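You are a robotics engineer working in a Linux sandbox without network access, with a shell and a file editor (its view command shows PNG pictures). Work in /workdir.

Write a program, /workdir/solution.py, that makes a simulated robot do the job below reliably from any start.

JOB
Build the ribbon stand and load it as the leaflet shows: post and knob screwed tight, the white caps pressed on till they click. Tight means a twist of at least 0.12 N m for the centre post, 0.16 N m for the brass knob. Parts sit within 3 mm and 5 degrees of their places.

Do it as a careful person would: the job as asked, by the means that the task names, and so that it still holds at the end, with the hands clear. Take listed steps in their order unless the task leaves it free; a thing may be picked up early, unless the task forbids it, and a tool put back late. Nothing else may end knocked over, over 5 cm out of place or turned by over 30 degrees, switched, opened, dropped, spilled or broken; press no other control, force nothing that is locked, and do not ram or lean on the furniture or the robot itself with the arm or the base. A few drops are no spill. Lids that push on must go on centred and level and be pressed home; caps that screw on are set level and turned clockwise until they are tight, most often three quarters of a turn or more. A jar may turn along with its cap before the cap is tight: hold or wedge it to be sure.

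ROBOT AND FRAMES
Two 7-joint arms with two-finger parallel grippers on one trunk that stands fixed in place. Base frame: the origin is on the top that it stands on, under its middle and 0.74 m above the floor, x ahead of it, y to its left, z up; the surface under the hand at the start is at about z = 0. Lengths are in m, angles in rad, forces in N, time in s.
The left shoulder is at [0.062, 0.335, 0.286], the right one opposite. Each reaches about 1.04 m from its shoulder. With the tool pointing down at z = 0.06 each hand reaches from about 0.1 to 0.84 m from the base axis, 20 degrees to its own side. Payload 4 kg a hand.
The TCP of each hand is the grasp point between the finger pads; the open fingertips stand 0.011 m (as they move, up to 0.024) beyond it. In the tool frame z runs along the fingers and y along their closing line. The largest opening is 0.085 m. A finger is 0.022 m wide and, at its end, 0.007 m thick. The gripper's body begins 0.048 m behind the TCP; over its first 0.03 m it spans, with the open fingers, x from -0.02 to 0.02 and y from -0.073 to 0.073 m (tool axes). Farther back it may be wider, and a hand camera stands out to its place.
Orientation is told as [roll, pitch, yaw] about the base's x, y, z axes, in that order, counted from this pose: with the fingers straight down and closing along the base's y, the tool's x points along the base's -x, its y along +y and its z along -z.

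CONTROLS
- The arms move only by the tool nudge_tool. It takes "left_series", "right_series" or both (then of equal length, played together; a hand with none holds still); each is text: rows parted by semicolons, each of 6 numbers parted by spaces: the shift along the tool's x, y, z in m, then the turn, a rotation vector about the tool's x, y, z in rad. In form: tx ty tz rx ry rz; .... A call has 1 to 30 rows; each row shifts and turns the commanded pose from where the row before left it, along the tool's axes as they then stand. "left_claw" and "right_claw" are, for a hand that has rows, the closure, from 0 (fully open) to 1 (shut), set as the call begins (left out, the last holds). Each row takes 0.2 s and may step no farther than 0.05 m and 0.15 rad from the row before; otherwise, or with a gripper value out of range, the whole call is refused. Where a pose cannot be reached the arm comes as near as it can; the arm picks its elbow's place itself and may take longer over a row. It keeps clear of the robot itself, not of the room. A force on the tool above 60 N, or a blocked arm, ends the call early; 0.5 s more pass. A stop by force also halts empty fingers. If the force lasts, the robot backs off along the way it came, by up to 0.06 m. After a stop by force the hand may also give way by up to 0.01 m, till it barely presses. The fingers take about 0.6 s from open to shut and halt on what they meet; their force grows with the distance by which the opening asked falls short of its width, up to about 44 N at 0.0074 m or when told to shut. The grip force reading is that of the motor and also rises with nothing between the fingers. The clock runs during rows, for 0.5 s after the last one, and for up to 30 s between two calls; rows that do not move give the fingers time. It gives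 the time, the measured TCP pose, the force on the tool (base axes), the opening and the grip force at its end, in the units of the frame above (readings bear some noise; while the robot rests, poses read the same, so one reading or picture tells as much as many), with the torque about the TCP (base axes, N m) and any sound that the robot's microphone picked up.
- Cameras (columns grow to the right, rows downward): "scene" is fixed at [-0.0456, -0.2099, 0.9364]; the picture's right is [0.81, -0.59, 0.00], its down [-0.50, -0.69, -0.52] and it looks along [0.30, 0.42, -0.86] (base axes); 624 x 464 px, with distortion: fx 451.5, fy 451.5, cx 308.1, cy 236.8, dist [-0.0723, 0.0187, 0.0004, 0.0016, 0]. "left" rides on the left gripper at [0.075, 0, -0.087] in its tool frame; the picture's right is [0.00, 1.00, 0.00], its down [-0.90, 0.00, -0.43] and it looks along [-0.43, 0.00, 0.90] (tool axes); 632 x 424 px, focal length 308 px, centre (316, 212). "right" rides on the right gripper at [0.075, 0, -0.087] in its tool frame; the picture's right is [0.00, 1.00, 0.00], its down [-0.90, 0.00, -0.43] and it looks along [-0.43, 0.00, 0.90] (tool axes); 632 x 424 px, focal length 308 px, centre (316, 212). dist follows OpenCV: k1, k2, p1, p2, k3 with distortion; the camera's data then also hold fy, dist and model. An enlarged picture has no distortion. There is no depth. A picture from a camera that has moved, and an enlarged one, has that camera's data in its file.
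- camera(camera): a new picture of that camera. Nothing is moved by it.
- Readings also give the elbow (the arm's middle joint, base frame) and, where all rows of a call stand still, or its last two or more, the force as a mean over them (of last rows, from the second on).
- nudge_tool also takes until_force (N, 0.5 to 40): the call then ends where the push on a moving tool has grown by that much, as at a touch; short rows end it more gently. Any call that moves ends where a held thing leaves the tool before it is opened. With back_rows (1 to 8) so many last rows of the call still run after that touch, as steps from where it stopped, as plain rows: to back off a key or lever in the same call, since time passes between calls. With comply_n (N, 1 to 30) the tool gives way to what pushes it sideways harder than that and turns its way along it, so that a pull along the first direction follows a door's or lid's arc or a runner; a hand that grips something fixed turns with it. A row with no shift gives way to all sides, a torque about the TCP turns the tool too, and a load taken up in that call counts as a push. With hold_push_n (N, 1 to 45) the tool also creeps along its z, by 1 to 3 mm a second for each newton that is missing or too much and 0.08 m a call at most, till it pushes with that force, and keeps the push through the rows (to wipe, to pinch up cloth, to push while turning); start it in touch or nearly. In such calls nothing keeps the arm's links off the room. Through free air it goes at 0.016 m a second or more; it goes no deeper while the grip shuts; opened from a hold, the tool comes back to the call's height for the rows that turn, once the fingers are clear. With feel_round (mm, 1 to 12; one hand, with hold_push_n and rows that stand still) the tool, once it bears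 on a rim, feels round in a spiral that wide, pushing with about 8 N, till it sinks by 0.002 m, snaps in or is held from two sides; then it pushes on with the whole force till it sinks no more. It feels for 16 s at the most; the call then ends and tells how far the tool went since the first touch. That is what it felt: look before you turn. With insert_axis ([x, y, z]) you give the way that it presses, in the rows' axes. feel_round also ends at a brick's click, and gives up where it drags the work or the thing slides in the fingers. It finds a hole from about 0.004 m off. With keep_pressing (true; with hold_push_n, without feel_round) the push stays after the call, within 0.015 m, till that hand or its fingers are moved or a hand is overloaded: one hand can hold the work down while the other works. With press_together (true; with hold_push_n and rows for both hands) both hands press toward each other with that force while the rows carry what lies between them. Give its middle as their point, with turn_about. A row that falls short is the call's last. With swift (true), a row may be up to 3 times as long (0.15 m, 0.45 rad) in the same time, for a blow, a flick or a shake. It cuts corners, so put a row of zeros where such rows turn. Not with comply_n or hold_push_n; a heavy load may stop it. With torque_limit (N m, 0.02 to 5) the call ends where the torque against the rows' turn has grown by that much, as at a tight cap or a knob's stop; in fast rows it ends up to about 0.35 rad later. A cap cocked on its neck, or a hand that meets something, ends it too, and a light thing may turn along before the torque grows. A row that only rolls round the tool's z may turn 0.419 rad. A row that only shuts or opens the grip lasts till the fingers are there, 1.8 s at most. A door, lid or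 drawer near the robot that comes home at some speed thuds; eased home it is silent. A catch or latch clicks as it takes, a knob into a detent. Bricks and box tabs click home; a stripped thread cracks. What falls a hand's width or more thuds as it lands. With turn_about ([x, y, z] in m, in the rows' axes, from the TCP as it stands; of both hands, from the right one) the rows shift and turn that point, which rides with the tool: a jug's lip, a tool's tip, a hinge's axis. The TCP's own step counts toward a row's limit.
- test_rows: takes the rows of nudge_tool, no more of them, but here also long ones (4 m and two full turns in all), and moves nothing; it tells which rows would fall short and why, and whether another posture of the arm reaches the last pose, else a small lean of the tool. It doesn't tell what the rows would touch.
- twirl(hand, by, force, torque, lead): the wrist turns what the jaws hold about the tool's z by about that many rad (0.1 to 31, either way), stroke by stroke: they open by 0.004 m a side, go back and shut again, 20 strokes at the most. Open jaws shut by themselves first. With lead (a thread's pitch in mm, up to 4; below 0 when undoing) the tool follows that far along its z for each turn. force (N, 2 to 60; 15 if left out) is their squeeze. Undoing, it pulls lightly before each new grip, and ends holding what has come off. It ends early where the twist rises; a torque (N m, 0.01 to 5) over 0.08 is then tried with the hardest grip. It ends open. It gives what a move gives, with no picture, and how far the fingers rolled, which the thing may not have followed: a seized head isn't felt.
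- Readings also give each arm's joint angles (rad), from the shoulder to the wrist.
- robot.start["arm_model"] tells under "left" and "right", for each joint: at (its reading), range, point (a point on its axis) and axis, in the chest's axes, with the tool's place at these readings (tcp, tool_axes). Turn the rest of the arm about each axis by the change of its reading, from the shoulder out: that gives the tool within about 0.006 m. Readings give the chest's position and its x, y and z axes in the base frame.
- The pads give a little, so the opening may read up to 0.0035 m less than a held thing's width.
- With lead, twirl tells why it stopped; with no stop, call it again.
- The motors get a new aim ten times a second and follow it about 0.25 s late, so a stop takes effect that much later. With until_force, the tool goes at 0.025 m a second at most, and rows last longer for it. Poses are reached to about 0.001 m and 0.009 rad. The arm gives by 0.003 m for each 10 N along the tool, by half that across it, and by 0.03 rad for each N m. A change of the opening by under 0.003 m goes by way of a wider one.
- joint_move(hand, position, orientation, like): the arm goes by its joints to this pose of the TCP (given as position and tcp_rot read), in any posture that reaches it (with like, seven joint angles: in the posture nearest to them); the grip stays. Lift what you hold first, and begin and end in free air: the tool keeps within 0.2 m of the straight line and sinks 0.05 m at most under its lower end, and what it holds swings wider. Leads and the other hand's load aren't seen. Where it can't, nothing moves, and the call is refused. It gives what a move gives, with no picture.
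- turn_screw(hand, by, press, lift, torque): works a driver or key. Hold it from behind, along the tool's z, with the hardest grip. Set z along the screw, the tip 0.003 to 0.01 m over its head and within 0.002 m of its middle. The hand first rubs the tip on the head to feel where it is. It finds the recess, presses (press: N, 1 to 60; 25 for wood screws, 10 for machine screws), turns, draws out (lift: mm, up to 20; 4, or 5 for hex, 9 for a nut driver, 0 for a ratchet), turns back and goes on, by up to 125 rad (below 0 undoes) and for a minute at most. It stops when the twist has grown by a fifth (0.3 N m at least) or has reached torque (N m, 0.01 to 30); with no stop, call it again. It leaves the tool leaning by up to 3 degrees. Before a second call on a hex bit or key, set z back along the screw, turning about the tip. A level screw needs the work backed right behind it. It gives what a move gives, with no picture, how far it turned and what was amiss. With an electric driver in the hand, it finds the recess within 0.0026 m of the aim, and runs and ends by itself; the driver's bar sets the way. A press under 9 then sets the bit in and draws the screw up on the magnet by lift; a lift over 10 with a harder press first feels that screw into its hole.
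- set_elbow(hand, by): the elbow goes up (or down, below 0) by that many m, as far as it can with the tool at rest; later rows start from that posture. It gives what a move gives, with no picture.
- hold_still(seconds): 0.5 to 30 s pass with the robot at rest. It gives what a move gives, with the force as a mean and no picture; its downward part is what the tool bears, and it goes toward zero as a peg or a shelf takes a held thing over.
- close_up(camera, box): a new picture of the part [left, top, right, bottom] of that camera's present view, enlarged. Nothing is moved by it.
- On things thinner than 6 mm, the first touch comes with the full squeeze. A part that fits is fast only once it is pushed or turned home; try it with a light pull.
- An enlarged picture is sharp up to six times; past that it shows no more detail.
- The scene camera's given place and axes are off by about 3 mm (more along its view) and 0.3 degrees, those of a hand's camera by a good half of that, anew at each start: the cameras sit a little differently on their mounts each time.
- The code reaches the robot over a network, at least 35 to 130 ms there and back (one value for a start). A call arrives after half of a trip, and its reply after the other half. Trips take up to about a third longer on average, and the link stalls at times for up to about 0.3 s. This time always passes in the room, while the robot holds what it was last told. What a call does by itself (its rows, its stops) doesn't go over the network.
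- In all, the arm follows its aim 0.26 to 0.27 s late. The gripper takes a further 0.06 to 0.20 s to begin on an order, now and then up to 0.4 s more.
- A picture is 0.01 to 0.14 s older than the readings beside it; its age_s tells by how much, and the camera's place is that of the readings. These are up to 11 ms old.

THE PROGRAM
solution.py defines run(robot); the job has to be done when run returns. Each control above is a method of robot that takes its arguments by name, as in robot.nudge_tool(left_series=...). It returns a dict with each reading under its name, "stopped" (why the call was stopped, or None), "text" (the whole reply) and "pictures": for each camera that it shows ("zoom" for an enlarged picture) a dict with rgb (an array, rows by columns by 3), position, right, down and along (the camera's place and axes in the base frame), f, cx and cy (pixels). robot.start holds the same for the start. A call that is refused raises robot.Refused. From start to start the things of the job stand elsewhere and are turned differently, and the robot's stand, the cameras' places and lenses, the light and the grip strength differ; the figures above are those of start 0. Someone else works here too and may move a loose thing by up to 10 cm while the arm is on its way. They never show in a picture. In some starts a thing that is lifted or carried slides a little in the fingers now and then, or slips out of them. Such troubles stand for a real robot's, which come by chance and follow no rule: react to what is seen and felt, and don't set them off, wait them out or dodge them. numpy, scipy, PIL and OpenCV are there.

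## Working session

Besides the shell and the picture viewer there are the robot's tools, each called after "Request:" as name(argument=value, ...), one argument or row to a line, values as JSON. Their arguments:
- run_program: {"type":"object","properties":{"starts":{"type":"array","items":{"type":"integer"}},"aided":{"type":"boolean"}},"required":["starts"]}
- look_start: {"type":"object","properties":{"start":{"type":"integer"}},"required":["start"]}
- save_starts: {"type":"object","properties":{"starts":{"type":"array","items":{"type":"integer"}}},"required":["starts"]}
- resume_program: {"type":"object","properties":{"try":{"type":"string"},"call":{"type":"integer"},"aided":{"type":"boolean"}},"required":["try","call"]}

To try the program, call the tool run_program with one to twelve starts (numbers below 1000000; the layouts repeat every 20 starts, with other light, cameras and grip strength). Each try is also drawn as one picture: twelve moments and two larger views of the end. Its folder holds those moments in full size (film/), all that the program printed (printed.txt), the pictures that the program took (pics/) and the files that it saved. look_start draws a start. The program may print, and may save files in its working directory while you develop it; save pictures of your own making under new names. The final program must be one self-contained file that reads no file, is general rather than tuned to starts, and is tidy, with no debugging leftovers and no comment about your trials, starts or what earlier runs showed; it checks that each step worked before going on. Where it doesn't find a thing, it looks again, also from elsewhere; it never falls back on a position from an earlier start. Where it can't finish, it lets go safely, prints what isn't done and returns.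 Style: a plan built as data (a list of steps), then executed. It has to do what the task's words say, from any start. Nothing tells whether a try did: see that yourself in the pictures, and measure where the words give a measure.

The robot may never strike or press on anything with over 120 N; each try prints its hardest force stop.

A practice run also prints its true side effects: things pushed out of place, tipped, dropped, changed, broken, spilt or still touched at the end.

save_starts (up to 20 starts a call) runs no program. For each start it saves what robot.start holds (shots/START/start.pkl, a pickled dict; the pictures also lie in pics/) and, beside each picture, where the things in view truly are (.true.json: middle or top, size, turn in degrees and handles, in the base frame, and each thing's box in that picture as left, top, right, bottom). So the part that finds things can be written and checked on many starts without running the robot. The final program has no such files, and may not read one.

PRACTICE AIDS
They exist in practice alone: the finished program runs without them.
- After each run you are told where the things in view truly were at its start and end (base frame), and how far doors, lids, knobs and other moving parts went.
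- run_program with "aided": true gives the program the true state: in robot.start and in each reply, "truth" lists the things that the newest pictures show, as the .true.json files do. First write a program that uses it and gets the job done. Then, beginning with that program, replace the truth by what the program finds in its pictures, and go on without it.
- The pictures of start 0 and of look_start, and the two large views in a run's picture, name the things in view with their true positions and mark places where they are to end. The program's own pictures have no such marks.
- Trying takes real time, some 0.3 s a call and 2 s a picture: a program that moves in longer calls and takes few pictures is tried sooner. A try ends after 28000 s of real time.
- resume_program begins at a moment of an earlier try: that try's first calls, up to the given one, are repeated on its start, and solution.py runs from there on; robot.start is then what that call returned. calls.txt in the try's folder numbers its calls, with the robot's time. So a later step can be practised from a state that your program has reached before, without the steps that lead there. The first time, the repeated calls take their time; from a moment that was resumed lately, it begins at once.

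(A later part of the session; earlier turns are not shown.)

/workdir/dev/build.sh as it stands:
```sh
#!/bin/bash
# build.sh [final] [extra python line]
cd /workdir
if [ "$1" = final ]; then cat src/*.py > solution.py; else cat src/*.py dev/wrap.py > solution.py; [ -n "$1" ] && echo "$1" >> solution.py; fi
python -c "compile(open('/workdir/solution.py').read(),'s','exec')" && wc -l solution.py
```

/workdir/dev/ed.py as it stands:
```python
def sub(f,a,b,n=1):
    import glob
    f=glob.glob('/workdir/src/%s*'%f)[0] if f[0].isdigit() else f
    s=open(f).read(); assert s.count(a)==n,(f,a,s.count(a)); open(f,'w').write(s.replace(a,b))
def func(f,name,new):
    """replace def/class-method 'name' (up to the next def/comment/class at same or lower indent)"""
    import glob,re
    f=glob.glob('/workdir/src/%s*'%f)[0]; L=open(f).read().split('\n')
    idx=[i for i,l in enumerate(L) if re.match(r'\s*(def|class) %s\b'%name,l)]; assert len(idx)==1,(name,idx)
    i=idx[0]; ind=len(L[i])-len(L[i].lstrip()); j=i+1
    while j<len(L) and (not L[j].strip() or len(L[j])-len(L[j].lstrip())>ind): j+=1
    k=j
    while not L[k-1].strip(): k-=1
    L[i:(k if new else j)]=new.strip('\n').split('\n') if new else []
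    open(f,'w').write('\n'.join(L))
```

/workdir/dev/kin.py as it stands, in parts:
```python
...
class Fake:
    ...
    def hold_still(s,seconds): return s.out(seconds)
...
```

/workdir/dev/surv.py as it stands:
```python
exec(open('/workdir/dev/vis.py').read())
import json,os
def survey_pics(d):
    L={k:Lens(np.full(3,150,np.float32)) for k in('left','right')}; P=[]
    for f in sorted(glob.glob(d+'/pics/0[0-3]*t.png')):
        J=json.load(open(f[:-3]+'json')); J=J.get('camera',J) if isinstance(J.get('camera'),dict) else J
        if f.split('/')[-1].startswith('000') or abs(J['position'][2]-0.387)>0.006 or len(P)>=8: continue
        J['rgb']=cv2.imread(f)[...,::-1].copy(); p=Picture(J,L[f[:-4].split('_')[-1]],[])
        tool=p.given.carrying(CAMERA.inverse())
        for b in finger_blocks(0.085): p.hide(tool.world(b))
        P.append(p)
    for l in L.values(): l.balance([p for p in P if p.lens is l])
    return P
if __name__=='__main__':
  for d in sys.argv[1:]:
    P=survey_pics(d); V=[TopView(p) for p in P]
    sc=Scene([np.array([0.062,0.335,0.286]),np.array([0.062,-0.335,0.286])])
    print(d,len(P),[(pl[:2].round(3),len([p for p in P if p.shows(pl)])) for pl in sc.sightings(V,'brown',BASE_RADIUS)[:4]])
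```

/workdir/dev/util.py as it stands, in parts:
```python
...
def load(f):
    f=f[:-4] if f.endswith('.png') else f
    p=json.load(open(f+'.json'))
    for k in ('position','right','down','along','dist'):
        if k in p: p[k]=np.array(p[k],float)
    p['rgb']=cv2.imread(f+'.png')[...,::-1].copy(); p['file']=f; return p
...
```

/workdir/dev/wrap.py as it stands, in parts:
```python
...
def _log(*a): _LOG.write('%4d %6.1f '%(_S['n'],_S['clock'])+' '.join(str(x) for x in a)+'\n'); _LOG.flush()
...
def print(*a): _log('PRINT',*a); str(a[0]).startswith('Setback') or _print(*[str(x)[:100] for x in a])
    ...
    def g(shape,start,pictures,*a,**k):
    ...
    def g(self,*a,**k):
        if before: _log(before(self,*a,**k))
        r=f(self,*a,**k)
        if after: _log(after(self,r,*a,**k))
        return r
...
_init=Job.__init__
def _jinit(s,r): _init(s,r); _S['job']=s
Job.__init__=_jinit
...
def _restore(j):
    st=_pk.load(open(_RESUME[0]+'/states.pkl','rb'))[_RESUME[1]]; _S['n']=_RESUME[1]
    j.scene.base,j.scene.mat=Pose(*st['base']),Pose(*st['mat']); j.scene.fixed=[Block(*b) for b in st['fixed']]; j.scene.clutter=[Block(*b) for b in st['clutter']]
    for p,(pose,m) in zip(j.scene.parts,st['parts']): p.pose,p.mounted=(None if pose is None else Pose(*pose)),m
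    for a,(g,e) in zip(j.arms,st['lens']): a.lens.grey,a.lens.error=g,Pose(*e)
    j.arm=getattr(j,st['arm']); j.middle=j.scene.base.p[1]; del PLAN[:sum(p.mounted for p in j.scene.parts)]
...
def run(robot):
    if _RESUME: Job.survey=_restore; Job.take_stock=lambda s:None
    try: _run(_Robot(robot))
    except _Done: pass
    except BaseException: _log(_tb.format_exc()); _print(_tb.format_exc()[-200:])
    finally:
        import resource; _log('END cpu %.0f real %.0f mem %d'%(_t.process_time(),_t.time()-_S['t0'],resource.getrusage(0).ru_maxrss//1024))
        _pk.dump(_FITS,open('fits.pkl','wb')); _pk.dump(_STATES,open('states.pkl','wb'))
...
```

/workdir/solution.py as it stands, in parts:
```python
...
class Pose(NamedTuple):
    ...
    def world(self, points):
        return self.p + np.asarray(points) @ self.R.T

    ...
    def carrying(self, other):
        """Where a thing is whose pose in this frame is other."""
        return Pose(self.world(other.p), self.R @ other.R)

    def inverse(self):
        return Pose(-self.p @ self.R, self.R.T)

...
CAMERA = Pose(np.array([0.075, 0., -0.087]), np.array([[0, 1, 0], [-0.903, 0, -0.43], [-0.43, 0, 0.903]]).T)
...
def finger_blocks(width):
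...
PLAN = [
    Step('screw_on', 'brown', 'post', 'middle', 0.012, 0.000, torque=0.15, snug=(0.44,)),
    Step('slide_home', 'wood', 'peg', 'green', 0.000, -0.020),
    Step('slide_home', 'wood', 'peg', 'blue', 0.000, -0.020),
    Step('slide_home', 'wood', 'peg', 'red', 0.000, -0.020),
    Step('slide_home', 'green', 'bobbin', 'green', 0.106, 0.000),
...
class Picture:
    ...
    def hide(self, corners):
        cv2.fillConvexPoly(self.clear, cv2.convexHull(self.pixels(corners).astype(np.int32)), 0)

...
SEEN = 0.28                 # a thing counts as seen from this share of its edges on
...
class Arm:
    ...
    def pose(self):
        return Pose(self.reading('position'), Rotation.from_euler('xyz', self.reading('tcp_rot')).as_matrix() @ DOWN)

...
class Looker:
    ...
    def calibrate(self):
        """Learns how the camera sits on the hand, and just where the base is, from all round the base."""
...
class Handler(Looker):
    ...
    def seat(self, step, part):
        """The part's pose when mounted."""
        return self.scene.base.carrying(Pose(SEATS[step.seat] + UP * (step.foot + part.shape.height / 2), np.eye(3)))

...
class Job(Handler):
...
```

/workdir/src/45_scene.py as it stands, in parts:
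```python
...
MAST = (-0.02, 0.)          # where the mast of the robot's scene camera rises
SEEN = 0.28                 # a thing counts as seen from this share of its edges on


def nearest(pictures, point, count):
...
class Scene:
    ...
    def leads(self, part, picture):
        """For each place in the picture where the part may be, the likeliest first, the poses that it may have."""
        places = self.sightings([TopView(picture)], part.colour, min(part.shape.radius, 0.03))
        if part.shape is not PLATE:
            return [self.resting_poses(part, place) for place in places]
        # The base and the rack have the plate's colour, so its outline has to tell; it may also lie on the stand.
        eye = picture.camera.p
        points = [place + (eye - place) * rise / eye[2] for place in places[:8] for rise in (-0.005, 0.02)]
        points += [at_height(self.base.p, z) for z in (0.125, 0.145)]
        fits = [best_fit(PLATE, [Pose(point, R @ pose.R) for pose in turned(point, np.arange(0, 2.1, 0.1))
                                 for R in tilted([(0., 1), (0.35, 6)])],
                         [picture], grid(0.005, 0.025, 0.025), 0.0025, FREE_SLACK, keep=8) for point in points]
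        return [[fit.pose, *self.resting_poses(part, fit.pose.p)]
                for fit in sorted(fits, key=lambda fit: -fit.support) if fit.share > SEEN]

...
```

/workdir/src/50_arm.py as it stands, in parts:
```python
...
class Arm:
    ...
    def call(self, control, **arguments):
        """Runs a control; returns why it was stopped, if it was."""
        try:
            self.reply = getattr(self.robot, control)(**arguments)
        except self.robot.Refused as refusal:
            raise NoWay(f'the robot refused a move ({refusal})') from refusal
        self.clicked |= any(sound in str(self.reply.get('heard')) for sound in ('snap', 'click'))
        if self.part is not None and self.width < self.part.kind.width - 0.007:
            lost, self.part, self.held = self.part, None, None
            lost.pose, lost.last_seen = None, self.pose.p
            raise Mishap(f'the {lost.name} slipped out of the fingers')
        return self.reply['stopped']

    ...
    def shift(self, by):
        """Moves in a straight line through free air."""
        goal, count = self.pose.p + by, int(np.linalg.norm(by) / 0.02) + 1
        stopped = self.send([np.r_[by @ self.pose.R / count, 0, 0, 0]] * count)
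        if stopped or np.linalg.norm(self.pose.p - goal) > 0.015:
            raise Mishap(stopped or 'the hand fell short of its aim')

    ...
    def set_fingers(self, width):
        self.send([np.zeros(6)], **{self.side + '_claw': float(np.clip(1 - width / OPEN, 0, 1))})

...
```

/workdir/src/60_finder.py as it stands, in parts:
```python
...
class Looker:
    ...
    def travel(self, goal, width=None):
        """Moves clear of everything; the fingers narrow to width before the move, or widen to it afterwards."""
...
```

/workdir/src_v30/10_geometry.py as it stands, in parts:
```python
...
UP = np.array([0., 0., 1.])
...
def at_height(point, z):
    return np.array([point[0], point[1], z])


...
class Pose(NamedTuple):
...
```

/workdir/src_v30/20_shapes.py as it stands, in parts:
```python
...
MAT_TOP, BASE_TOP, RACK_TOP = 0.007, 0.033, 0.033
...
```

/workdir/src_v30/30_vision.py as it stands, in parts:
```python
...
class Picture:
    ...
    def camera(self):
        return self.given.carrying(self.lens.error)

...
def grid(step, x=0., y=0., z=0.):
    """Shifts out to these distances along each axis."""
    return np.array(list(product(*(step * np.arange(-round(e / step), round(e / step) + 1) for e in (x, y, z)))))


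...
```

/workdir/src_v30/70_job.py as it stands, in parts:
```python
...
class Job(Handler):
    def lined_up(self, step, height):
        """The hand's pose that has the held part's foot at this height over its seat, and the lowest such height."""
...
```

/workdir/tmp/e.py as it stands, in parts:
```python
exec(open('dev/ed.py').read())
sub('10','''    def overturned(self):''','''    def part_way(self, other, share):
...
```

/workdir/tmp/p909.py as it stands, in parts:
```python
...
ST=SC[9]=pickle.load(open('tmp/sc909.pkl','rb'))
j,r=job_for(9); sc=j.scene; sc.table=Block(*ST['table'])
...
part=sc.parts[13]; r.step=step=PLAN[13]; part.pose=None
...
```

View /workdir/tmp/m.png

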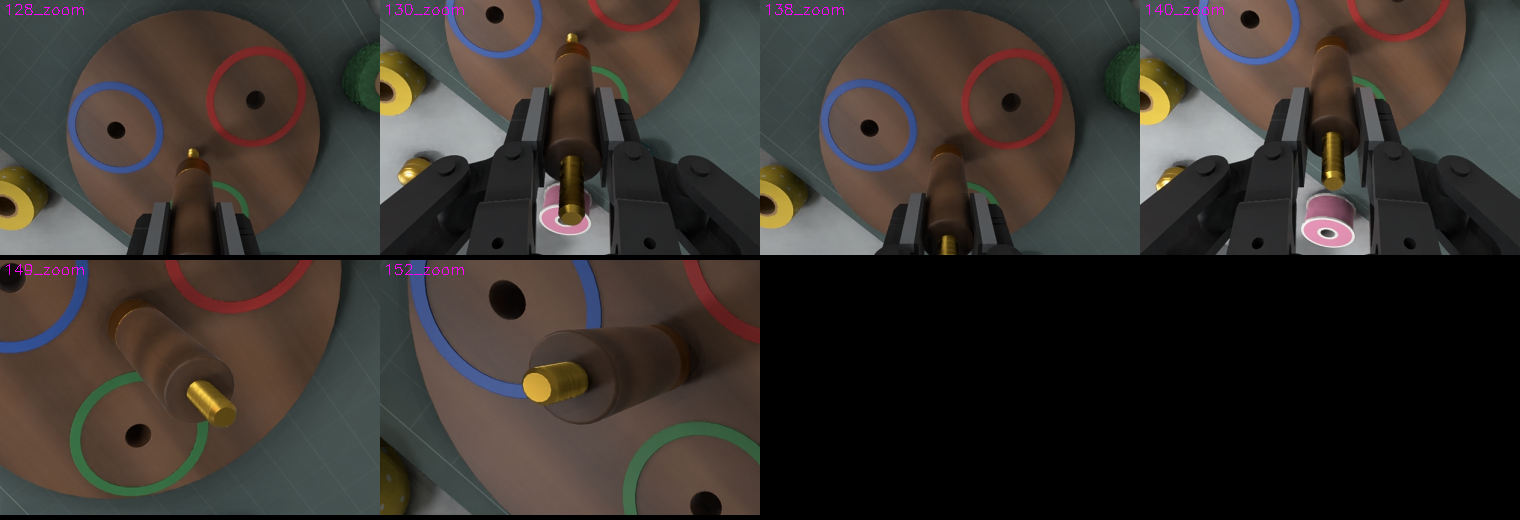

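```bash
cd /workdir && python - <<'E'
exec(open('dev/ed.py').read())
sub('45',"if fit.share > SEEN]","if fit.share > 0.6 * part.kind.clarity]")
E
cat > tmp/t1.py <<'E'
exec(open('tmp/p909.py').read())
fs=[f for f in sorted(glob.glob(D+'/pics/0*t.png')) if '/000' not in f]
print([f.split('/')[-1] for f in fs])
n=len(survey_pics(D)); cal=fs[n:n+8]; print(cal)
Job.go_and_see=lambda *a:None
def look(arm):
    f=cal.pop(0); assert arm.side in f
    J=json.load(open(f[:-3]+'json')); J['rgb']=cv2.imread(f)[...,::-1].copy(); p=Picture(J,arm.lens,[]); tool=p.given.carrying(CAMERA.inverse())
    for b in finger_blocks(0.085): p.hide(tool.world(b))
    return p
Arm.look=look
for a in (j.right,j.left):
    j.arm=a; a.lens.grey=ST['grey'][a.side]; j.calibrate(); print(a.lens.error.p,sc.base)
for p,s in list(zip(sc.parts,PLAN))[:13]: p.pose=j.seat(s,p); p.mounted=True
os.makedirs('tmp/r909',exist_ok=True)
pickle.dump({606:dict(base=tuple(sc.base),mat=tuple(sc.mat),fixed=[tuple(b) for b in sc.fixed],clutter=[tuple(b) for b in sc.clutter],parts=[(None if p.pose is None else tuple(p.pose),p.mounted) for p in sc.parts],lens=[(a.lens.grey,tuple(a.lens.error)) for a in j.arms],arm='left')},open('tmp/r909/states.pkl','wb'))
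print([(p.name,p.pose and p.pose.p) for p in sc.parts[13:]])
E
python tmp/t1.py; grep -h "_RESUME=(" runs/*/solution.py | tail -2
cat > tmp/extra.py <<'E'
_RESUME=('/workdir/tmp/r909',606); _LAST=14
_r0=_restore
def _restore(j):
    _r0(j); j.scene.parts[13].last_seen=j.arm.pose.p; j.scene.table=j.scene.table._replace(y=j.scene.base.p[1]-0.14,half_y=0.64)
E
dev/build.sh "$(cat tmp/extra.py)"
```

```text
['004_right.png', '007_right.png', '011_right.png', '014_right.png', '019_left.png', '023_left.png', '026_left.png', '030_left.png', '038_right.png', '042_right.png', '047_right.png', '052_right.png', '063_left.png', '067_left.png', '070_left.png', '075_left.png']
['runs/041_start909/pics/038_right.png', 'runs/041_start909/pics/042_right.png', 'runs/041_start909/pics/047_right.png', 'runs/041_start909/pics/052_right.png', 'runs/041_start909/pics/063_left.png', 'runs/041_start909/pics/067_left.png', 'runs/041_start909/pics/070_left.png', 'runs/041_start909/pics/075_left.png']
[0.0007 0.0004 0.0023] Pose(p=array([0.3149, 0.15  , 0.033 ]), R=array([[ 1.    ,  0.0031,  0.    ],
       [-0.0031,  1.    ,  0.    ],
       [ 0.    ,  0.    ,  1.    ]]))
[-0.0016  0.0018  0.0004] Pose(p=array([0.3144, 0.1502, 0.033 ]), R=array([[ 1.    , -0.0003,  0.    ],
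       [ 0.0003,  1.    ,  0.    ],
       [ 0.    ,  0.    ,  1.    ]]))
[('brown plate', None), ('brass knob', array([0.1366, 0.424 , 0.0092])), ('white cap', array([0.5266, 0.3928, 0.0095])), ('white cap', array([0.1798, 0.0744, 0.0095])), ('white cap', array([0.1123, 0.2469, 0.0095]))]
1899 solution.py
```

Request:
resume_program(
  try="041_start909",
  call=606,
)

```text
start 909: the program ran to its end; ended at 1064 s after 4 calls; force stops 0; side effects: none; picture: runs/042_start909/film.png
truly, at the start (base frame, m): stand peg middle [0.42, 0.47, 0.076], turned -90.0 degrees; stand peg middle [0.42, 0.42, 0.076], turned -90.0 degrees; stand peg middle [0.42, 0.37, 0.076], turned -90.0 degrees; ribbon spool middle [0.33, -0.092, 0.02], turned -90.0 degrees; ribbon spool middle [0.443, -0.177, 0.02], turned -139.0 degrees; ribbon spool middle [0.452, 0.171, 0.02], turned -90.0 degrees; tape roll middle [0.33, -0.008, 0.02], turned -90.0 degrees; tape roll middle [0.458, -0.273, 0.013], turned -150.0 degrees; twine bobbin middle [0.095, -0.173, 0.013], turned 123.0 degrees; twine bobbin middle [0.35, -0.173, 0.02], turned 13.0 degrees; twine bobbin middle [0.438, -0.038, 0.02], turned -46.0 degrees; top plate middle [0.289, 0.432, 0.027], turned -80.0 degrees; centre post middle [0.42, 0.315, 0.066], turned -90.0 degrees; peg cap middle [0.529, 0.39, 0.01], turned -54.0 degrees; brass knob middle [0.135, 0.422, 0.012], turned 165.0 degrees; stand base middle [0.315, 0.15, 0.026], turned -90.0 degrees
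truly, at the end (base frame, m): stand peg middle [0.371, 0.15, 0.076], turned -90.0 degrees; stand peg middle [0.287, 0.199, 0.076], turned -180.0 degrees; stand peg middle [0.287, 0.102, 0.076], turned -135.0 degrees; ribbon spool middle [0.371, 0.151, 0.046], turned -115.0 degrees; ribbon spool middle [0.37, 0.15, 0.072], turned -154.0 degrees; ribbon spool middle [0.371, 0.15, 0.098], turned -91.0 degrees; tape roll middle [0.287, 0.199, 0.046], turned -8.0 degrees; tape roll middle [0.287, 0.199, 0.072], turned -150.0 degrees; tape roll middle [0.286, 0.198, 0.098], turned -180.0 degrees; twine bobbin middle [0.287, 0.102, 0.046], turned 78.0 degrees; twine bobbin middle [0.287, 0.102, 0.072], turned 13.0 degrees; twine bobbin middle [0.287, 0.102, 0.098], turned -46.0 degrees; top plate middle [0.354, 0.45, 0.026], turned -80.0 degrees; centre post middle [0.315, 0.15, 0.086], turned -90.0 degrees; peg cap middle [0.529, 0.39, 0.01], turned -54.0 degrees; brass knob middle [0.135, 0.422, 0.012], turned 165.0 degrees
Stopping, as min() iterable argument is empty. Not mounted: brown post, wood peg, wood peg, wood peg
```

```bash
cd /workdir; d=$(ls -d runs/042*); echo $d; cut -c1-210 $d/log.txt | grep -v "settle\|REFUSED" | tail -90
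```

```text
runs/042_start909
 606    0.0 === ('screw_on', 'brown', 'post', 'middle', 0.012, 0.0, 0.15, (0.44,))  cpu 1 real 1023
 606    0.0 PRINT Stopping, as min() iterable argument is empty. Not mounted: brown post, wood peg, wood peg, wood peg, green bobbin, blue tape, red spool, orange bobbin, yellow tape, pink spool, cream bobbin, 
 608 1060.2     fingers 0.011 -> 0.0110 0.1 N F[0.3 0.1 0.7] [0.3053 0.4349 0.2048]
 610 1064.4     travel l [0.2721 0.5702 0.28  ] h0.01 l-0.00 q3 0.0 q7 0.8 err [0.4 0.1 0. ]
 610 1064.4 END cpu 1 real 1027 mem 95
```

```bash
cd /workdir && python - <<'E'
exec(open('dev/ed.py').read())
sub('dev/wrap.py',"def _jinit(s,r): _init(s,r); _S['job']=s","def _jinit(s,r): _init(s,r); _S['job']=s; _RESUME and _restore(s)")
sub('dev/wrap.py',"Job.survey=_restore; Job.take_stock=lambda s:None","Job.survey=Job.take_stock=lambda s:None")
E
dev/build.sh "$(cat tmp/extra.py)"
```

```text
1899 solution.py
```

Request:
resume_program(
  try="041_start909",
  call=606,
)

```text
start 909: the program ran to its end; ended at 1125 s after 45 calls; force stops 0; side effects: none; picture: runs/043_start909/film.png
truly, at the start (base frame, m): stand peg middle [0.42, 0.47, 0.076], turned -90.0 degrees; stand peg middle [0.42, 0.42, 0.076], turned -90.0 degrees; stand peg middle [0.42, 0.37, 0.076], turned -90.0 degrees; ribbon spool middle [0.33, -0.092, 0.02], turned -90.0 degrees; ribbon spool middle [0.443, -0.177, 0.02], turned -139.0 degrees; ribbon spool middle [0.452, 0.171, 0.02], turned -90.0 degrees; tape roll middle [0.33, -0.008, 0.02], turned -90.0 degrees; tape roll middle [0.458, -0.273, 0.013], turned -150.0 degrees; twine bobbin middle [0.095, -0.173, 0.013], turned 123.0 degrees; twine bobbin middle [0.35, -0.173, 0.02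], turned 13.0 degrees; twine bobbin middle [0.438, -0.038, 0.02], turned -46.0 degrees; top plate middle [0.289, 0.432, 0.027], turned -80.0 degrees; centre post middle [0.42, 0.315, 0.066], turned -90.0 degrees; peg cap middle [0.529, 0.39, 0.01], turned -54.0 degrees; brass knob middle [0.135, 0.422, 0.012], turned 165.0 degrees; stand base middle [0.315, 0.15, 0.026], turned -90.0 degrees
truly, at the end (base frame, m): stand peg middle [0.371, 0.15, 0.076], turned -90.0 degrees; stand peg middle [0.287, 0.199, 0.076], turned -180.0 degrees; stand peg middle [0.287, 0.102, 0.076], turned -135.0 degrees; ribbon spool middle [0.371, 0.151, 0.046], turned -115.0 degrees; ribbon spool middle [0.37, 0.15, 0.072], turned -154.0 degrees; ribbon spool middle [0.371, 0.15, 0.098], turned -91.0 degrees; tape roll middle [0.287, 0.199, 0.046], turned -8.0 degrees; tape roll middle [0.287, 0.199, 0.072], turned -150.0 degrees; tape roll middle [0.286, 0.198, 0.098], turned -180.0 degrees; twine bobbin middle [0.287, 0.102, 0.046], turned 78.0 degrees; twine bobbin middle [0.287, 0.102, 0.072], turned 13.0 degrees; twine bobbin middle [0.287, 0.102, 0.098], turned -46.0 degrees; top plate middle [0.354, 0.45, 0.026], turned -80.0 degrees; centre post middle [0.315, 0.15, 0.086], turned -90.0 degrees; brass knob middle [0.135, 0.422, 0.012], turned 165.0 degrees; pink t-shirt middle [0.339, -0.425, 0.035], its own corners (two of the hem, then the upper outer ends) [[0.258, -0.421, 0.002], [0.334, -0.402, 0.001], [0.355, -0.523, 0.001], [0.278, -0.352, 0.003]], the middle of its top edge [0.43, -0.478, 0.002], 17% lying open
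Stopping, as the brown plate could not be mounted. Not mounted: brown plate, brass knob, white cap,
```

```bash
cd /workdir; d=$(ls -d runs/043*); echo $d; cut -c1-190 $d/log.txt | grep -v "settle\|REFUSED\|travel" | tail -90
```

```text
runs/043_start909
 606    0.0 === ('slide_home', 'brown', 'plate', 'middle', 0.106, 0.084, 0.0, ())  cpu 1 real 1
 607 1058.3 STOPPED joint_move stopped (left hand): the held thing left the tool; the commanded pose is now the measured one
 607 1058.3 PRINT Setback: stopped (left hand): the held thing left the tool; the commanded pose is now the measured one.
 609 1060.9     fingers 0.011 -> 0.0107 0.1 N F[0.6 0.  0.3] [0.3053 0.4349 0.2049]
 613 1067.9     fingers 0.085 -> 0.0851 0.2 N F[ 0.2 -0.1  0. ] [0.2923 0.2174 0.2328]
 614 1069.0 PRINT Setback: 'left'.
 619 1076.5 PRINT Setback: 'left'.
 623 1082.2 PRINT Setback: 'left'.
 627 1087.9 PRINT Setback: 'left'.
 631 1093.6 PRINT Setback: 'left'.
 635 1099.2 PRINT Setback: 'left'.
 639 1105.0 PRINT Setback: 'left'.
 643 1110.6 PRINT Setback: 'left'.
 647 1116.3 PRINT Setback: 'left'.
 647 1116.3 PRINT Stopping, as the brown plate could not be mounted. Not mounted: brown plate, brass knob, white cap, white cap, white cap.
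 651 1125.3 END cpu 2 real 53 mem 96
```

```bash
cd /workdir && python - <<'E'
exec(open('dev/ed.py').read())
sub('dev/wrap.py',"_S['n']=_RESUME[1]\n","_S['n']=_RESUME[1]\n    _r=j.left.robot; _r.start['pictures']={s:_r._r.camera(camera=s)['pictures'][s] for s in ('left','right')}; j.left.reply=j.right.reply=_r._r.hold_still(seconds=1.)\n")
E
dev/build.sh "$(cat tmp/extra.py)"
```

```text
1900 solution.py
```

Request:
resume_program(
  try="041_start909",
  call=606,
)

```text
start 909: the program ran to its end; ended at 1179 s after 77 calls; force stops 0; side effects: none; picture: runs/044_start909/film.png
truly, at the start (base frame, m): stand peg middle [0.42, 0.47, 0.076], turned -90.0 degrees; stand peg middle [0.42, 0.42, 0.076], turned -90.0 degrees; stand peg middle [0.42, 0.37, 0.076], turned -90.0 degrees; ribbon spool middle [0.33, -0.092, 0.02], turned -90.0 degrees; ribbon spool middle [0.443, -0.177, 0.02], turned -139.0 degrees; ribbon spool middle [0.452, 0.171, 0.02], turned -90.0 degrees; tape roll middle [0.33, -0.008, 0.02], turned -90.0 degrees; tape roll middle [0.458, -0.273, 0.013], turned -150.0 degrees; twine bobbin middle [0.095, -0.173, 0.013], turned 123.0 degrees; twine bobbin middle [0.35, -0.173, 0.02], turned 13.0 degrees; twine bobbin middle [0.438, -0.038, 0.02], turned -46.0 degrees; top plate middle [0.289, 0.432, 0.027], turned -80.0 degrees; centre post middle [0.42, 0.315, 0.066], turned -90.0 degrees; peg cap middle [0.529, 0.39, 0.01], turned -54.0 degrees; brass knob middle [0.135, 0.422, 0.012], turned 165.0 degrees; stand base middle [0.315, 0.15, 0.026], turned -90.0 degrees
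truly, at the end (base frame, m): stand peg middle [0.371, 0.15, 0.076], turned -90.0 degrees; stand peg middle [0.287, 0.199, 0.076], turned -180.0 degrees; stand peg middle [0.287, 0.102, 0.076], turned -135.0 degrees; ribbon spool middle [0.371, 0.151, 0.046], turned -115.0 degrees; ribbon spool middle [0.37, 0.15, 0.072], turned -154.0 degrees; ribbon spool middle [0.371, 0.15, 0.098], turned -91.0 degrees; tape roll middle [0.287, 0.199, 0.046], turned -8.0 degrees; tape roll middle [0.287, 0.199, 0.072], turned -150.0 degrees; tape roll middle [0.286, 0.198, 0.098], turned -180.0 degrees; twine bobbin middle [0.287, 0.102, 0.046], turned 78.0 degrees; twine bobbin middle [0.287, 0.102, 0.072], turned 13.0 degrees; twine bobbin middle [0.287, 0.102, 0.098], turned -46.0 degrees; top plate middle [0.33, 0.15, 0.121], turned -90.0 degrees; centre post middle [0.315, 0.15, 0.086], turned -90.0 degrees; peg cap middle [0.177, 0.066, 0.01], turned 87.0 degrees; peg cap middle [0.529, 0.39, 0.01], turned -54.0 degrees
```

```bash
cd /workdir; d=$(ls -d runs/044*); echo $d; cut -c1-190 $d/log.txt | grep -v "settle\|REFUSED\|travel" | tail -90
```

```text
runs/044_start909
 606    0.0 === ('slide_home', 'brown', 'plate', 'middle', 0.106, 0.084, 0.0, ())  cpu 1 real 7
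 607 1060.0 STOPPED joint_move stopped (left hand): the held thing left the tool; the commanded pose is now the measured one
 607 1060.0 PRINT Setback: stopped (left hand): the held thing left the tool; the commanded pose is now the measured one.
 609 1062.6     fingers 0.011 -> 0.0107 0.0 N F[1.  0.5 0.4] [0.3051 0.4348 0.2051]
 613 1069.6     fingers 0.085 -> 0.0851 0.1 N F[ 0.4 -0.2  0.2] [0.2926 0.2177 0.233 ]
 615 1070.8   fit 1 check_base<carry_out BASE [0.3147 0.1502 0.033 ] ax[0. 0. 1.] share 0.39 sup 0.249 d [ 0.3 -0.   0. ] 
 619 1076.2   fit 2 leads<search PLATE [0.3544 0.2227 0.0142] ax[-0.033 -0.382  0.924] share 0.15 sup -0.060 d [ 5.9 24.1 -1.1] 
 619 1076.2   fit 3 leads<search PLATE [0.3574 0.2375 0.037 ] ax[ 0.051 -0.322  0.945] share 0.15 sup -0.063 d [10.4 25.1 -1.7] 
 619 1076.2   fit 4 leads<search PLATE [0.2701 0.4033 0.0169] ax[-0.321  0.19   0.928] share 0.11 sup -0.104 d [  0.9 -27.    1.5] 
 619 1076.2   fit 5 leads<search PLATE [0.273  0.4005 0.0388] ax[0.024 0.393 0.919] share 0.11 sup -0.109 d [ -1.1 -24.9   0.1] 
 619 1076.2   fit 6 leads<search PLATE [0.2386 0.1871 0.0155] ax[0.076 0.188 0.979] share 0.20 sup -0.037 d [ 6.  25.1  0.2] 
 619 1076.2   fit 7 leads<search PLATE [0.2458 0.2038 0.0378] ax[-0.256  0.122  0.959] share 0.20 sup -0.042 d [ 5.3 25.1 -0.9] 
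 619 1076.2   fit 8 leads<search PLATE [0.3402 0.175  0.1266] ax[ 0.236 -0.145  0.961] share 0.18 sup -0.019 d [25.7 24.7  1.6] 
 619 1076.2   fit 9 leads<search PLATE [0.34   0.176  0.1441] ax[0.348 0.19  0.918] share 0.22 sup -0.005 d [25.4 25.8 -0.9] 
 622 1083.4   fit 10 leads<search PLATE [0.3725 0.221  0.0135] ax[-0.315 -0.208  0.926] share 0.20 sup -0.038 d [23.9 25.3 -1.8] 
 622 1083.4   fit 11 leads<search PLATE [0.3765 0.241  0.0384] ax[-0.356 -0.156  0.921] share 0.18 sup -0.050 d [25.  24.6 -0.3] 
 622 1083.4   fit 12 leads<search PLATE [0.2651 0.3988 0.0125] ax[-0.324 -0.13   0.937] share 0.11 sup -0.094 d [ -1.2 -28.6  -2.8] 
 622 1083.4   fit 13 leads<search PLATE [0.2767 0.4035 0.0381] ax[ 0.03  -0.402  0.915] share 0.14 sup -0.078 d [  1.  -26.   -0.6] 
 622 1083.4   fit 14 leads<search PLATE [0.3988 0.2966 0.0147] ax[-0.055  0.398  0.916] share 0.10 sup -0.124 d [-19.9 -24.1  -0.7] 
 622 1083.4   fit 15 leads<search PLATE [0.3956 0.305  0.0378] ax[ 0.02  -0.392  0.92 ] share 0.08 sup -0.125 d [-20.4 -26.4  -0.9] 
 622 1083.4   fit 16 leads<search PLATE [0.169  0.6399 0.0158] ax[0.191 0.347 0.918] share 0.19 sup -0.033 d [21.6  6.7  0.5] 
 622 1083.4   fit 17 leads<search PLATE [0.1868 0.6254 0.0391] ax[0.173 0.371 0.913] share 0.20 sup -0.031 d [20.4  6.5  0.4] 
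 622 1083.4   fit 18 leads<search PLATE [0.3392 0.4485 0.0179] ax[-0.24  -0.042  0.97 ] share 0.58 sup 0.250 d [25.7 24.2  2.6] 
 622 1083.4   fit 19 leads<search PLATE [0.3426 0.45   0.0414] ax[-0.297 -0.172  0.939] share 0.36 sup 0.089 d [23.4 23.3  2.7] 
 622 1083.4   fit 20 leads<search PLATE [0.4169 0.4322 0.015 ] ax[-0.162 -0.519  0.839] share 0.18 sup -0.028 d [ 13.4 -27.2  -0.3] 
 622 1083.4   fit 21 leads<search PLATE [0.383  0.4542 0.0395] ax[ 0.167 -0.079  0.983] share 0.16 sup -0.055 d [-18.9  -4.8   0.8] 
 622 1083.4   fit 22 leads<search PLATE [0.3514 0.6436 0.013 ] ax[-0.011  0.524  0.852] share 0.19 sup -0.031 d [-15.5  16.5  -2.3] 
 622 1083.4   fit 23 leads<search PLATE [0.3483 0.6298 0.0367] ax[-0.017  0.529  0.849] share 0.18 sup -0.037 d [-20.   16.6  -2. ] 
 622 1083.4   fit 24 leads<search PLATE [0.2984 0.6504 0.0158] ax[-0.04   0.067  0.997] share 0.21 sup -0.029 d [-4.5 23.3  0.4] 
 622 1083.4   fit 25 leads<search PLATE [0.306  0.6317 0.0375] ax[0.017 0.496 0.868] share 0.19 sup -0.041 d [-3.3 18.5 -1.2] 
 622 1083.4   fit 26 leads<search PLATE [0.305  0.1466 0.1236] ax[-0.303  0.117  0.946] share 0.32 sup 0.007 d [-9.5 -3.6 -1.4] 
 622 1083.4   fit 27 leads<search PLATE [0.3192 0.1663 0.1442] ax[-0.304  0.207  0.93 ] share 0.31 sup 0.006 d [ 4.7 16.1 -0.8] 
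 628 1099.3   fit 28 inspect<g PLATE [0.3398 0.4482 0.0222] ax[-0.274 -0.045  0.961] share 0.67 sup 0.609 d [ 0.7 -0.3  4.3] 
 628 1099.3   fit 29 inspect<g PLATE [0.3398 0.4482 0.0222] ax[-0.274 -0.045  0.961] share 0.67 sup 0.609 d [0. 0. 0.] 
 628 1099.3    inspect -> [0.3398 0.4482 0.0222] ax[-0.274 -0.045  0.961] clarity 1.22
 628 1099.3  grasp left cost 3.58 [0.3635 0.4524 0.0528] h0.17 l0.00 held [-0.024   0.      0.0306] slant -0.28 put 0.0
 629 1103.6     fingers 0.039 -> 0.0388 0.1 N F[ 1.1 -0.1 -0.6] [0.2484 0.4637 0.1659]
 632 1106.6   fit 30 pick_up<fetch PLATE [0.3397 0.4485 0.0222] ax[-0.274 -0.045  0.961] share 0.64 sup 0.152 d [-0.2  0.2  0. ] 
 633 1108.9    lower [0.0312 5.     0.004 ] -> False [0.3638 0.452  0.0559] F[-0.8 -0.4 -0.1] foot None
 636 1111.7     fingers 0.000 -> 0.0296 21.6 N F[ 0.5 -0.2  0.2] [0.3633 0.4528 0.0529]
 637 1112.7  held was [-0.0239  0.      0.0307] ax[-0.278 -0.    -0.961] w 0.0296
 639 1113.9   fit 31 check_grip<g PLATE [0.3403 0.449  0.0446] ax[-0.264 -0.055  0.963] share 0.52 sup 0.087 d [-1.3  0.3 -1.1] 
 639 1113.9   fit 32 <genexpr><check_grip PLATE [0.3399 0.4487 0.044 ] ax[-0.259 -0.049  0.965] share 0.51 sup 0.087 d [ 5.7  1.4 -6.7] 
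 639 1113.9   fit 33 <genexpr><check_grip PLATE [0.3398 0.4487 0.0439] ax[-0.258 -0.048  0.965] share 0.51 sup 0.087 d [ 5.6  1.4 -6.9] 
 639 1113.9  held now [-0.0242 -0.0003  0.0309] ax[-0.275  0.002 -0.962]
 644 1128.7    lower [0.035  2.5    0.0012] -> True [ 0.2841 -0.0882  0.0343] F[-0.5  0.5 -0.2] foot [ 0.2524 -0.088   0.0071]
 645 1130.2     fingers 0.039 -> 0.0399 0.1 N F[-0.4  0.1  0.1] [ 0.2841 -0.0883  0.0342]
 648 1134.6     fingers 0.085 -> 0.0848 0.1 N F[ 0.8 -0.5  0.4] [ 0.2424 -0.1581  0.1533]
 653 1139.6   fit 34 inspect<g PLATE [ 0.2525 -0.0881  0.0114] ax[-0.005  0.004  1.   ] share 0.67 sup 0.637 d [ 0.2 -0.1  0.1] 
 653 1139.6   fit 35 inspect<g PLATE [ 0.2525 -0.0881  0.0114] ax[-0.005  0.004  1.   ] share 0.67 sup 0.637 d [-0. -0.  0.] 
 653 1139.6    inspect -> [ 0.2525 -0.0881  0.0114] ax[-0.005  0.004  1.   ] clarity 1.22
 653 1139.6  grasp left cost 1.39 [ 0.2795 -0.0881  0.0321] h0.00 l0.00 held [-0.027   0.      0.0207] slant -0.00 put None
 654 1141.7     fingers 0.039 -> 0.0388 0.2 N F[0.5 0.  0.4] [ 0.1657 -0.0571  0.1533]
 657 1145.8   fit 36 pick_up<fetch PLATE [ 0.2527 -0.088   0.0114] ax[-0.005  0.004  1.   ] share 0.60 sup 0.135 d [0.2 0.1 0. ] 
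 658 1147.7    lower [0.0227 5.     0.004 ] -> False [ 0.2793 -0.0882  0.0347] F[-0.3  0.4 -0.4] foot None
 660 1149.7     fingers 0.000 -> 0.0300 22.3 N F[-0.2  0.4  0.5] [ 0.2792 -0.0882  0.0325]
 665 1156.0   fit 37 check_base<engage BASE [0.3148 0.1501 0.033 ] ax[0. 0. 1.] share 0.29 sup 0.053 d [ 0.3 -0.1  0. ] 
 667 1157.2   fit 38 check_base<engage BASE [0.3148 0.1502 0.033 ] ax[0. 0. 1.] share 0.33 sup 0.109 d [ 0.3 -0.   0. ] 
 667 1157.2  held was [-0.0267  0.      0.0211] ax[-0.005 -0.    -1.   ] w 0.0300
 669 1162.5   fit 39 check_grip<g PLATE [0.314  0.1502 0.1622] ax[ 0.001 -0.006  1.   ] share 0.52 sup 0.087 d [ 0.  -0.  -0.9] 
 669 1162.5   fit 40 <genexpr><check_grip PLATE [0.3138 0.1502 0.1619] ax[ 0.006 -0.004  1.   ] share 0.52 sup 0.090 d [ 1.3  0.  -6.2] 
 669 1162.5   fit 41 <genexpr><check_grip PLATE [0.3135 0.1503 0.1615] ax[ 0.013 -0.004  1.   ] share 0.51 sup 0.089 d [ 1.   0.  -6.6] 
 669 1162.5  held now [-0.0268  0.      0.0216] ax[-0.004  0.002 -1.   ]
 671 1168.9    lower [0.0319 3.    ] -> True [0.3419 0.1501 0.1427] F[-0.3  0.1  0.8] foot [0.315  0.1502 0.117 ]
 672 1169.9     fingers 0.039 -> 0.0388 0.0 N F[-0.2  0.2  0. ] [0.3419 0.1501 0.1427]
 675 1173.9     fingers 0.085 -> 0.0850 0.0 N F[0.2 0.5 0.3] [0.3042 0.2203 0.2558]
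 680 1178.6   fit 42 inspect<g PLATE [0.3149 0.1507 0.1212] ax[-0.011  0.001  1.   ] share 0.50 sup 0.361 d [0.3 0.5 0.2] 
 680 1178.6   fit 43 inspect<g PLATE [0.3149 0.1507 0.1212] ax[-0.012  0.002  1.   ] share 0.50 sup 0.362 d [-0. -0. -0.] 
 680 1178.6    inspect -> [0.3149 0.1507 0.1212] ax[-0.012  0.002  1.   ] clarity 0.91
 680 1178.6 END cpu 27 real 178 mem 227
```

```bash
cd /workdir && python - <<'E'
exec(open('dev/ed.py').read())
sub('45',"if fit.share > 0.6 * part.kind.clarity]","if fit.support > PLATE_SEEN]")
sub('45',"grid(0.005, 0.025, 0.025)","grid(0.005, 0.035, 0.035)")
sub('45',"SEEN = 0.28                 # a thing counts as seen from this share of its edges on\n","SEEN = 0.28                 # a thing counts as seen from this share of its edges on\nPLATE_SEEN = 0.04           # the support from which a plate's outline is worth a closer look\n")
E
grep -H "slipped out\|not found" runs/0[1-4]*/log.txt runs/03[6-9]*/printed.txt runs/041*/printed.txt | sed 's/runs.//;s/\/[a-z]*.txt:.*Setback://;s/ out of the fingers//' | awk '{k=$1; $1=""; a[k]=a[k] $0} END{for(k in a) print k,a[k]}' | sort | cut -c1-170
```

```text
021_start19  the pink spool was not found.
021_start3  the pink spool was not found. the pink spool was not found. the pink spool was not found. the pink spool was not found.
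021_start8  the pink spool was not found. the pink spool was not found. the pink spool was not found. the pink spool was not found. the pink spool was not found.
021_start9  the pink spool was not found. the pink spool was not found. the pink spool was not found. the pink spool was not found.
023_start15  the brass knob slipped. the brass knob slipped.
023_start3  the wood peg slipped.
024_start19  the yellow tape slipped. the brass knob slipped.
024_start3  the green bobbin slipped.
024_start8  the orange bobbin slipped.
025_start27  the green bobbin slipped. the white cap slipped.
025_start32  the orange bobbin slipped. the white cap slipped.
026_start25  the purple spool slipped.
030_start206  the pink spool slipped.
035_start508  the brown plate slipped.
035_start519  the yellow tape slipped.
038_start706  the blue tape slipped. the teal tape slipped.
038_start710  the brown plate slipped.
039_start803  the cream bobbin slipped. the brass knob slipped. the white cap slipped.
041_start909  the brown plate slipped. the brown plate was not found. the brown plate was not found.
041_start912  the green bobbin slipped.
041_start919  the white cap slipped.
```

```bash
cd /workdir; grep -l "POST .*ax\[.* -\?0\.[0-4][0-9 ]*\] share 0\.[5-9]" runs/*/log.txt
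```

```text
runs/023_start8/log.txt
```

```bash
cd /workdir
cat > tmp/extra.py <<'E'
_LAST=2
_e0=Job.engage; _dropped=set()
def _engage(s,step,*a):
    arm=s.arm
    if step.kind not in _dropped:
        _dropped.add(step.kind); g=s.lined_up(step,BASE_TOP+step.entry+0.03)[0]; k=np.random.default_rng().uniform(0.2,0.85); _log('DROP',k)
        try: s.travel(Pose(at_height(arm.pose.p+k*(g.p-arm.pose.p),max(g.p[2],arm.pose.p[2])+0.02),arm.pose.R))
        except NoWay: s.travel(g)
        arm.set_fingers(0.05); arm.shift(UP*0.05); arm.set_fingers(0.)
    return _e0(s,step,*a)
Job.engage=_engage
E
dev/build.sh "$(cat tmp/extra.py)"
```

```text
1908 solution.py
```

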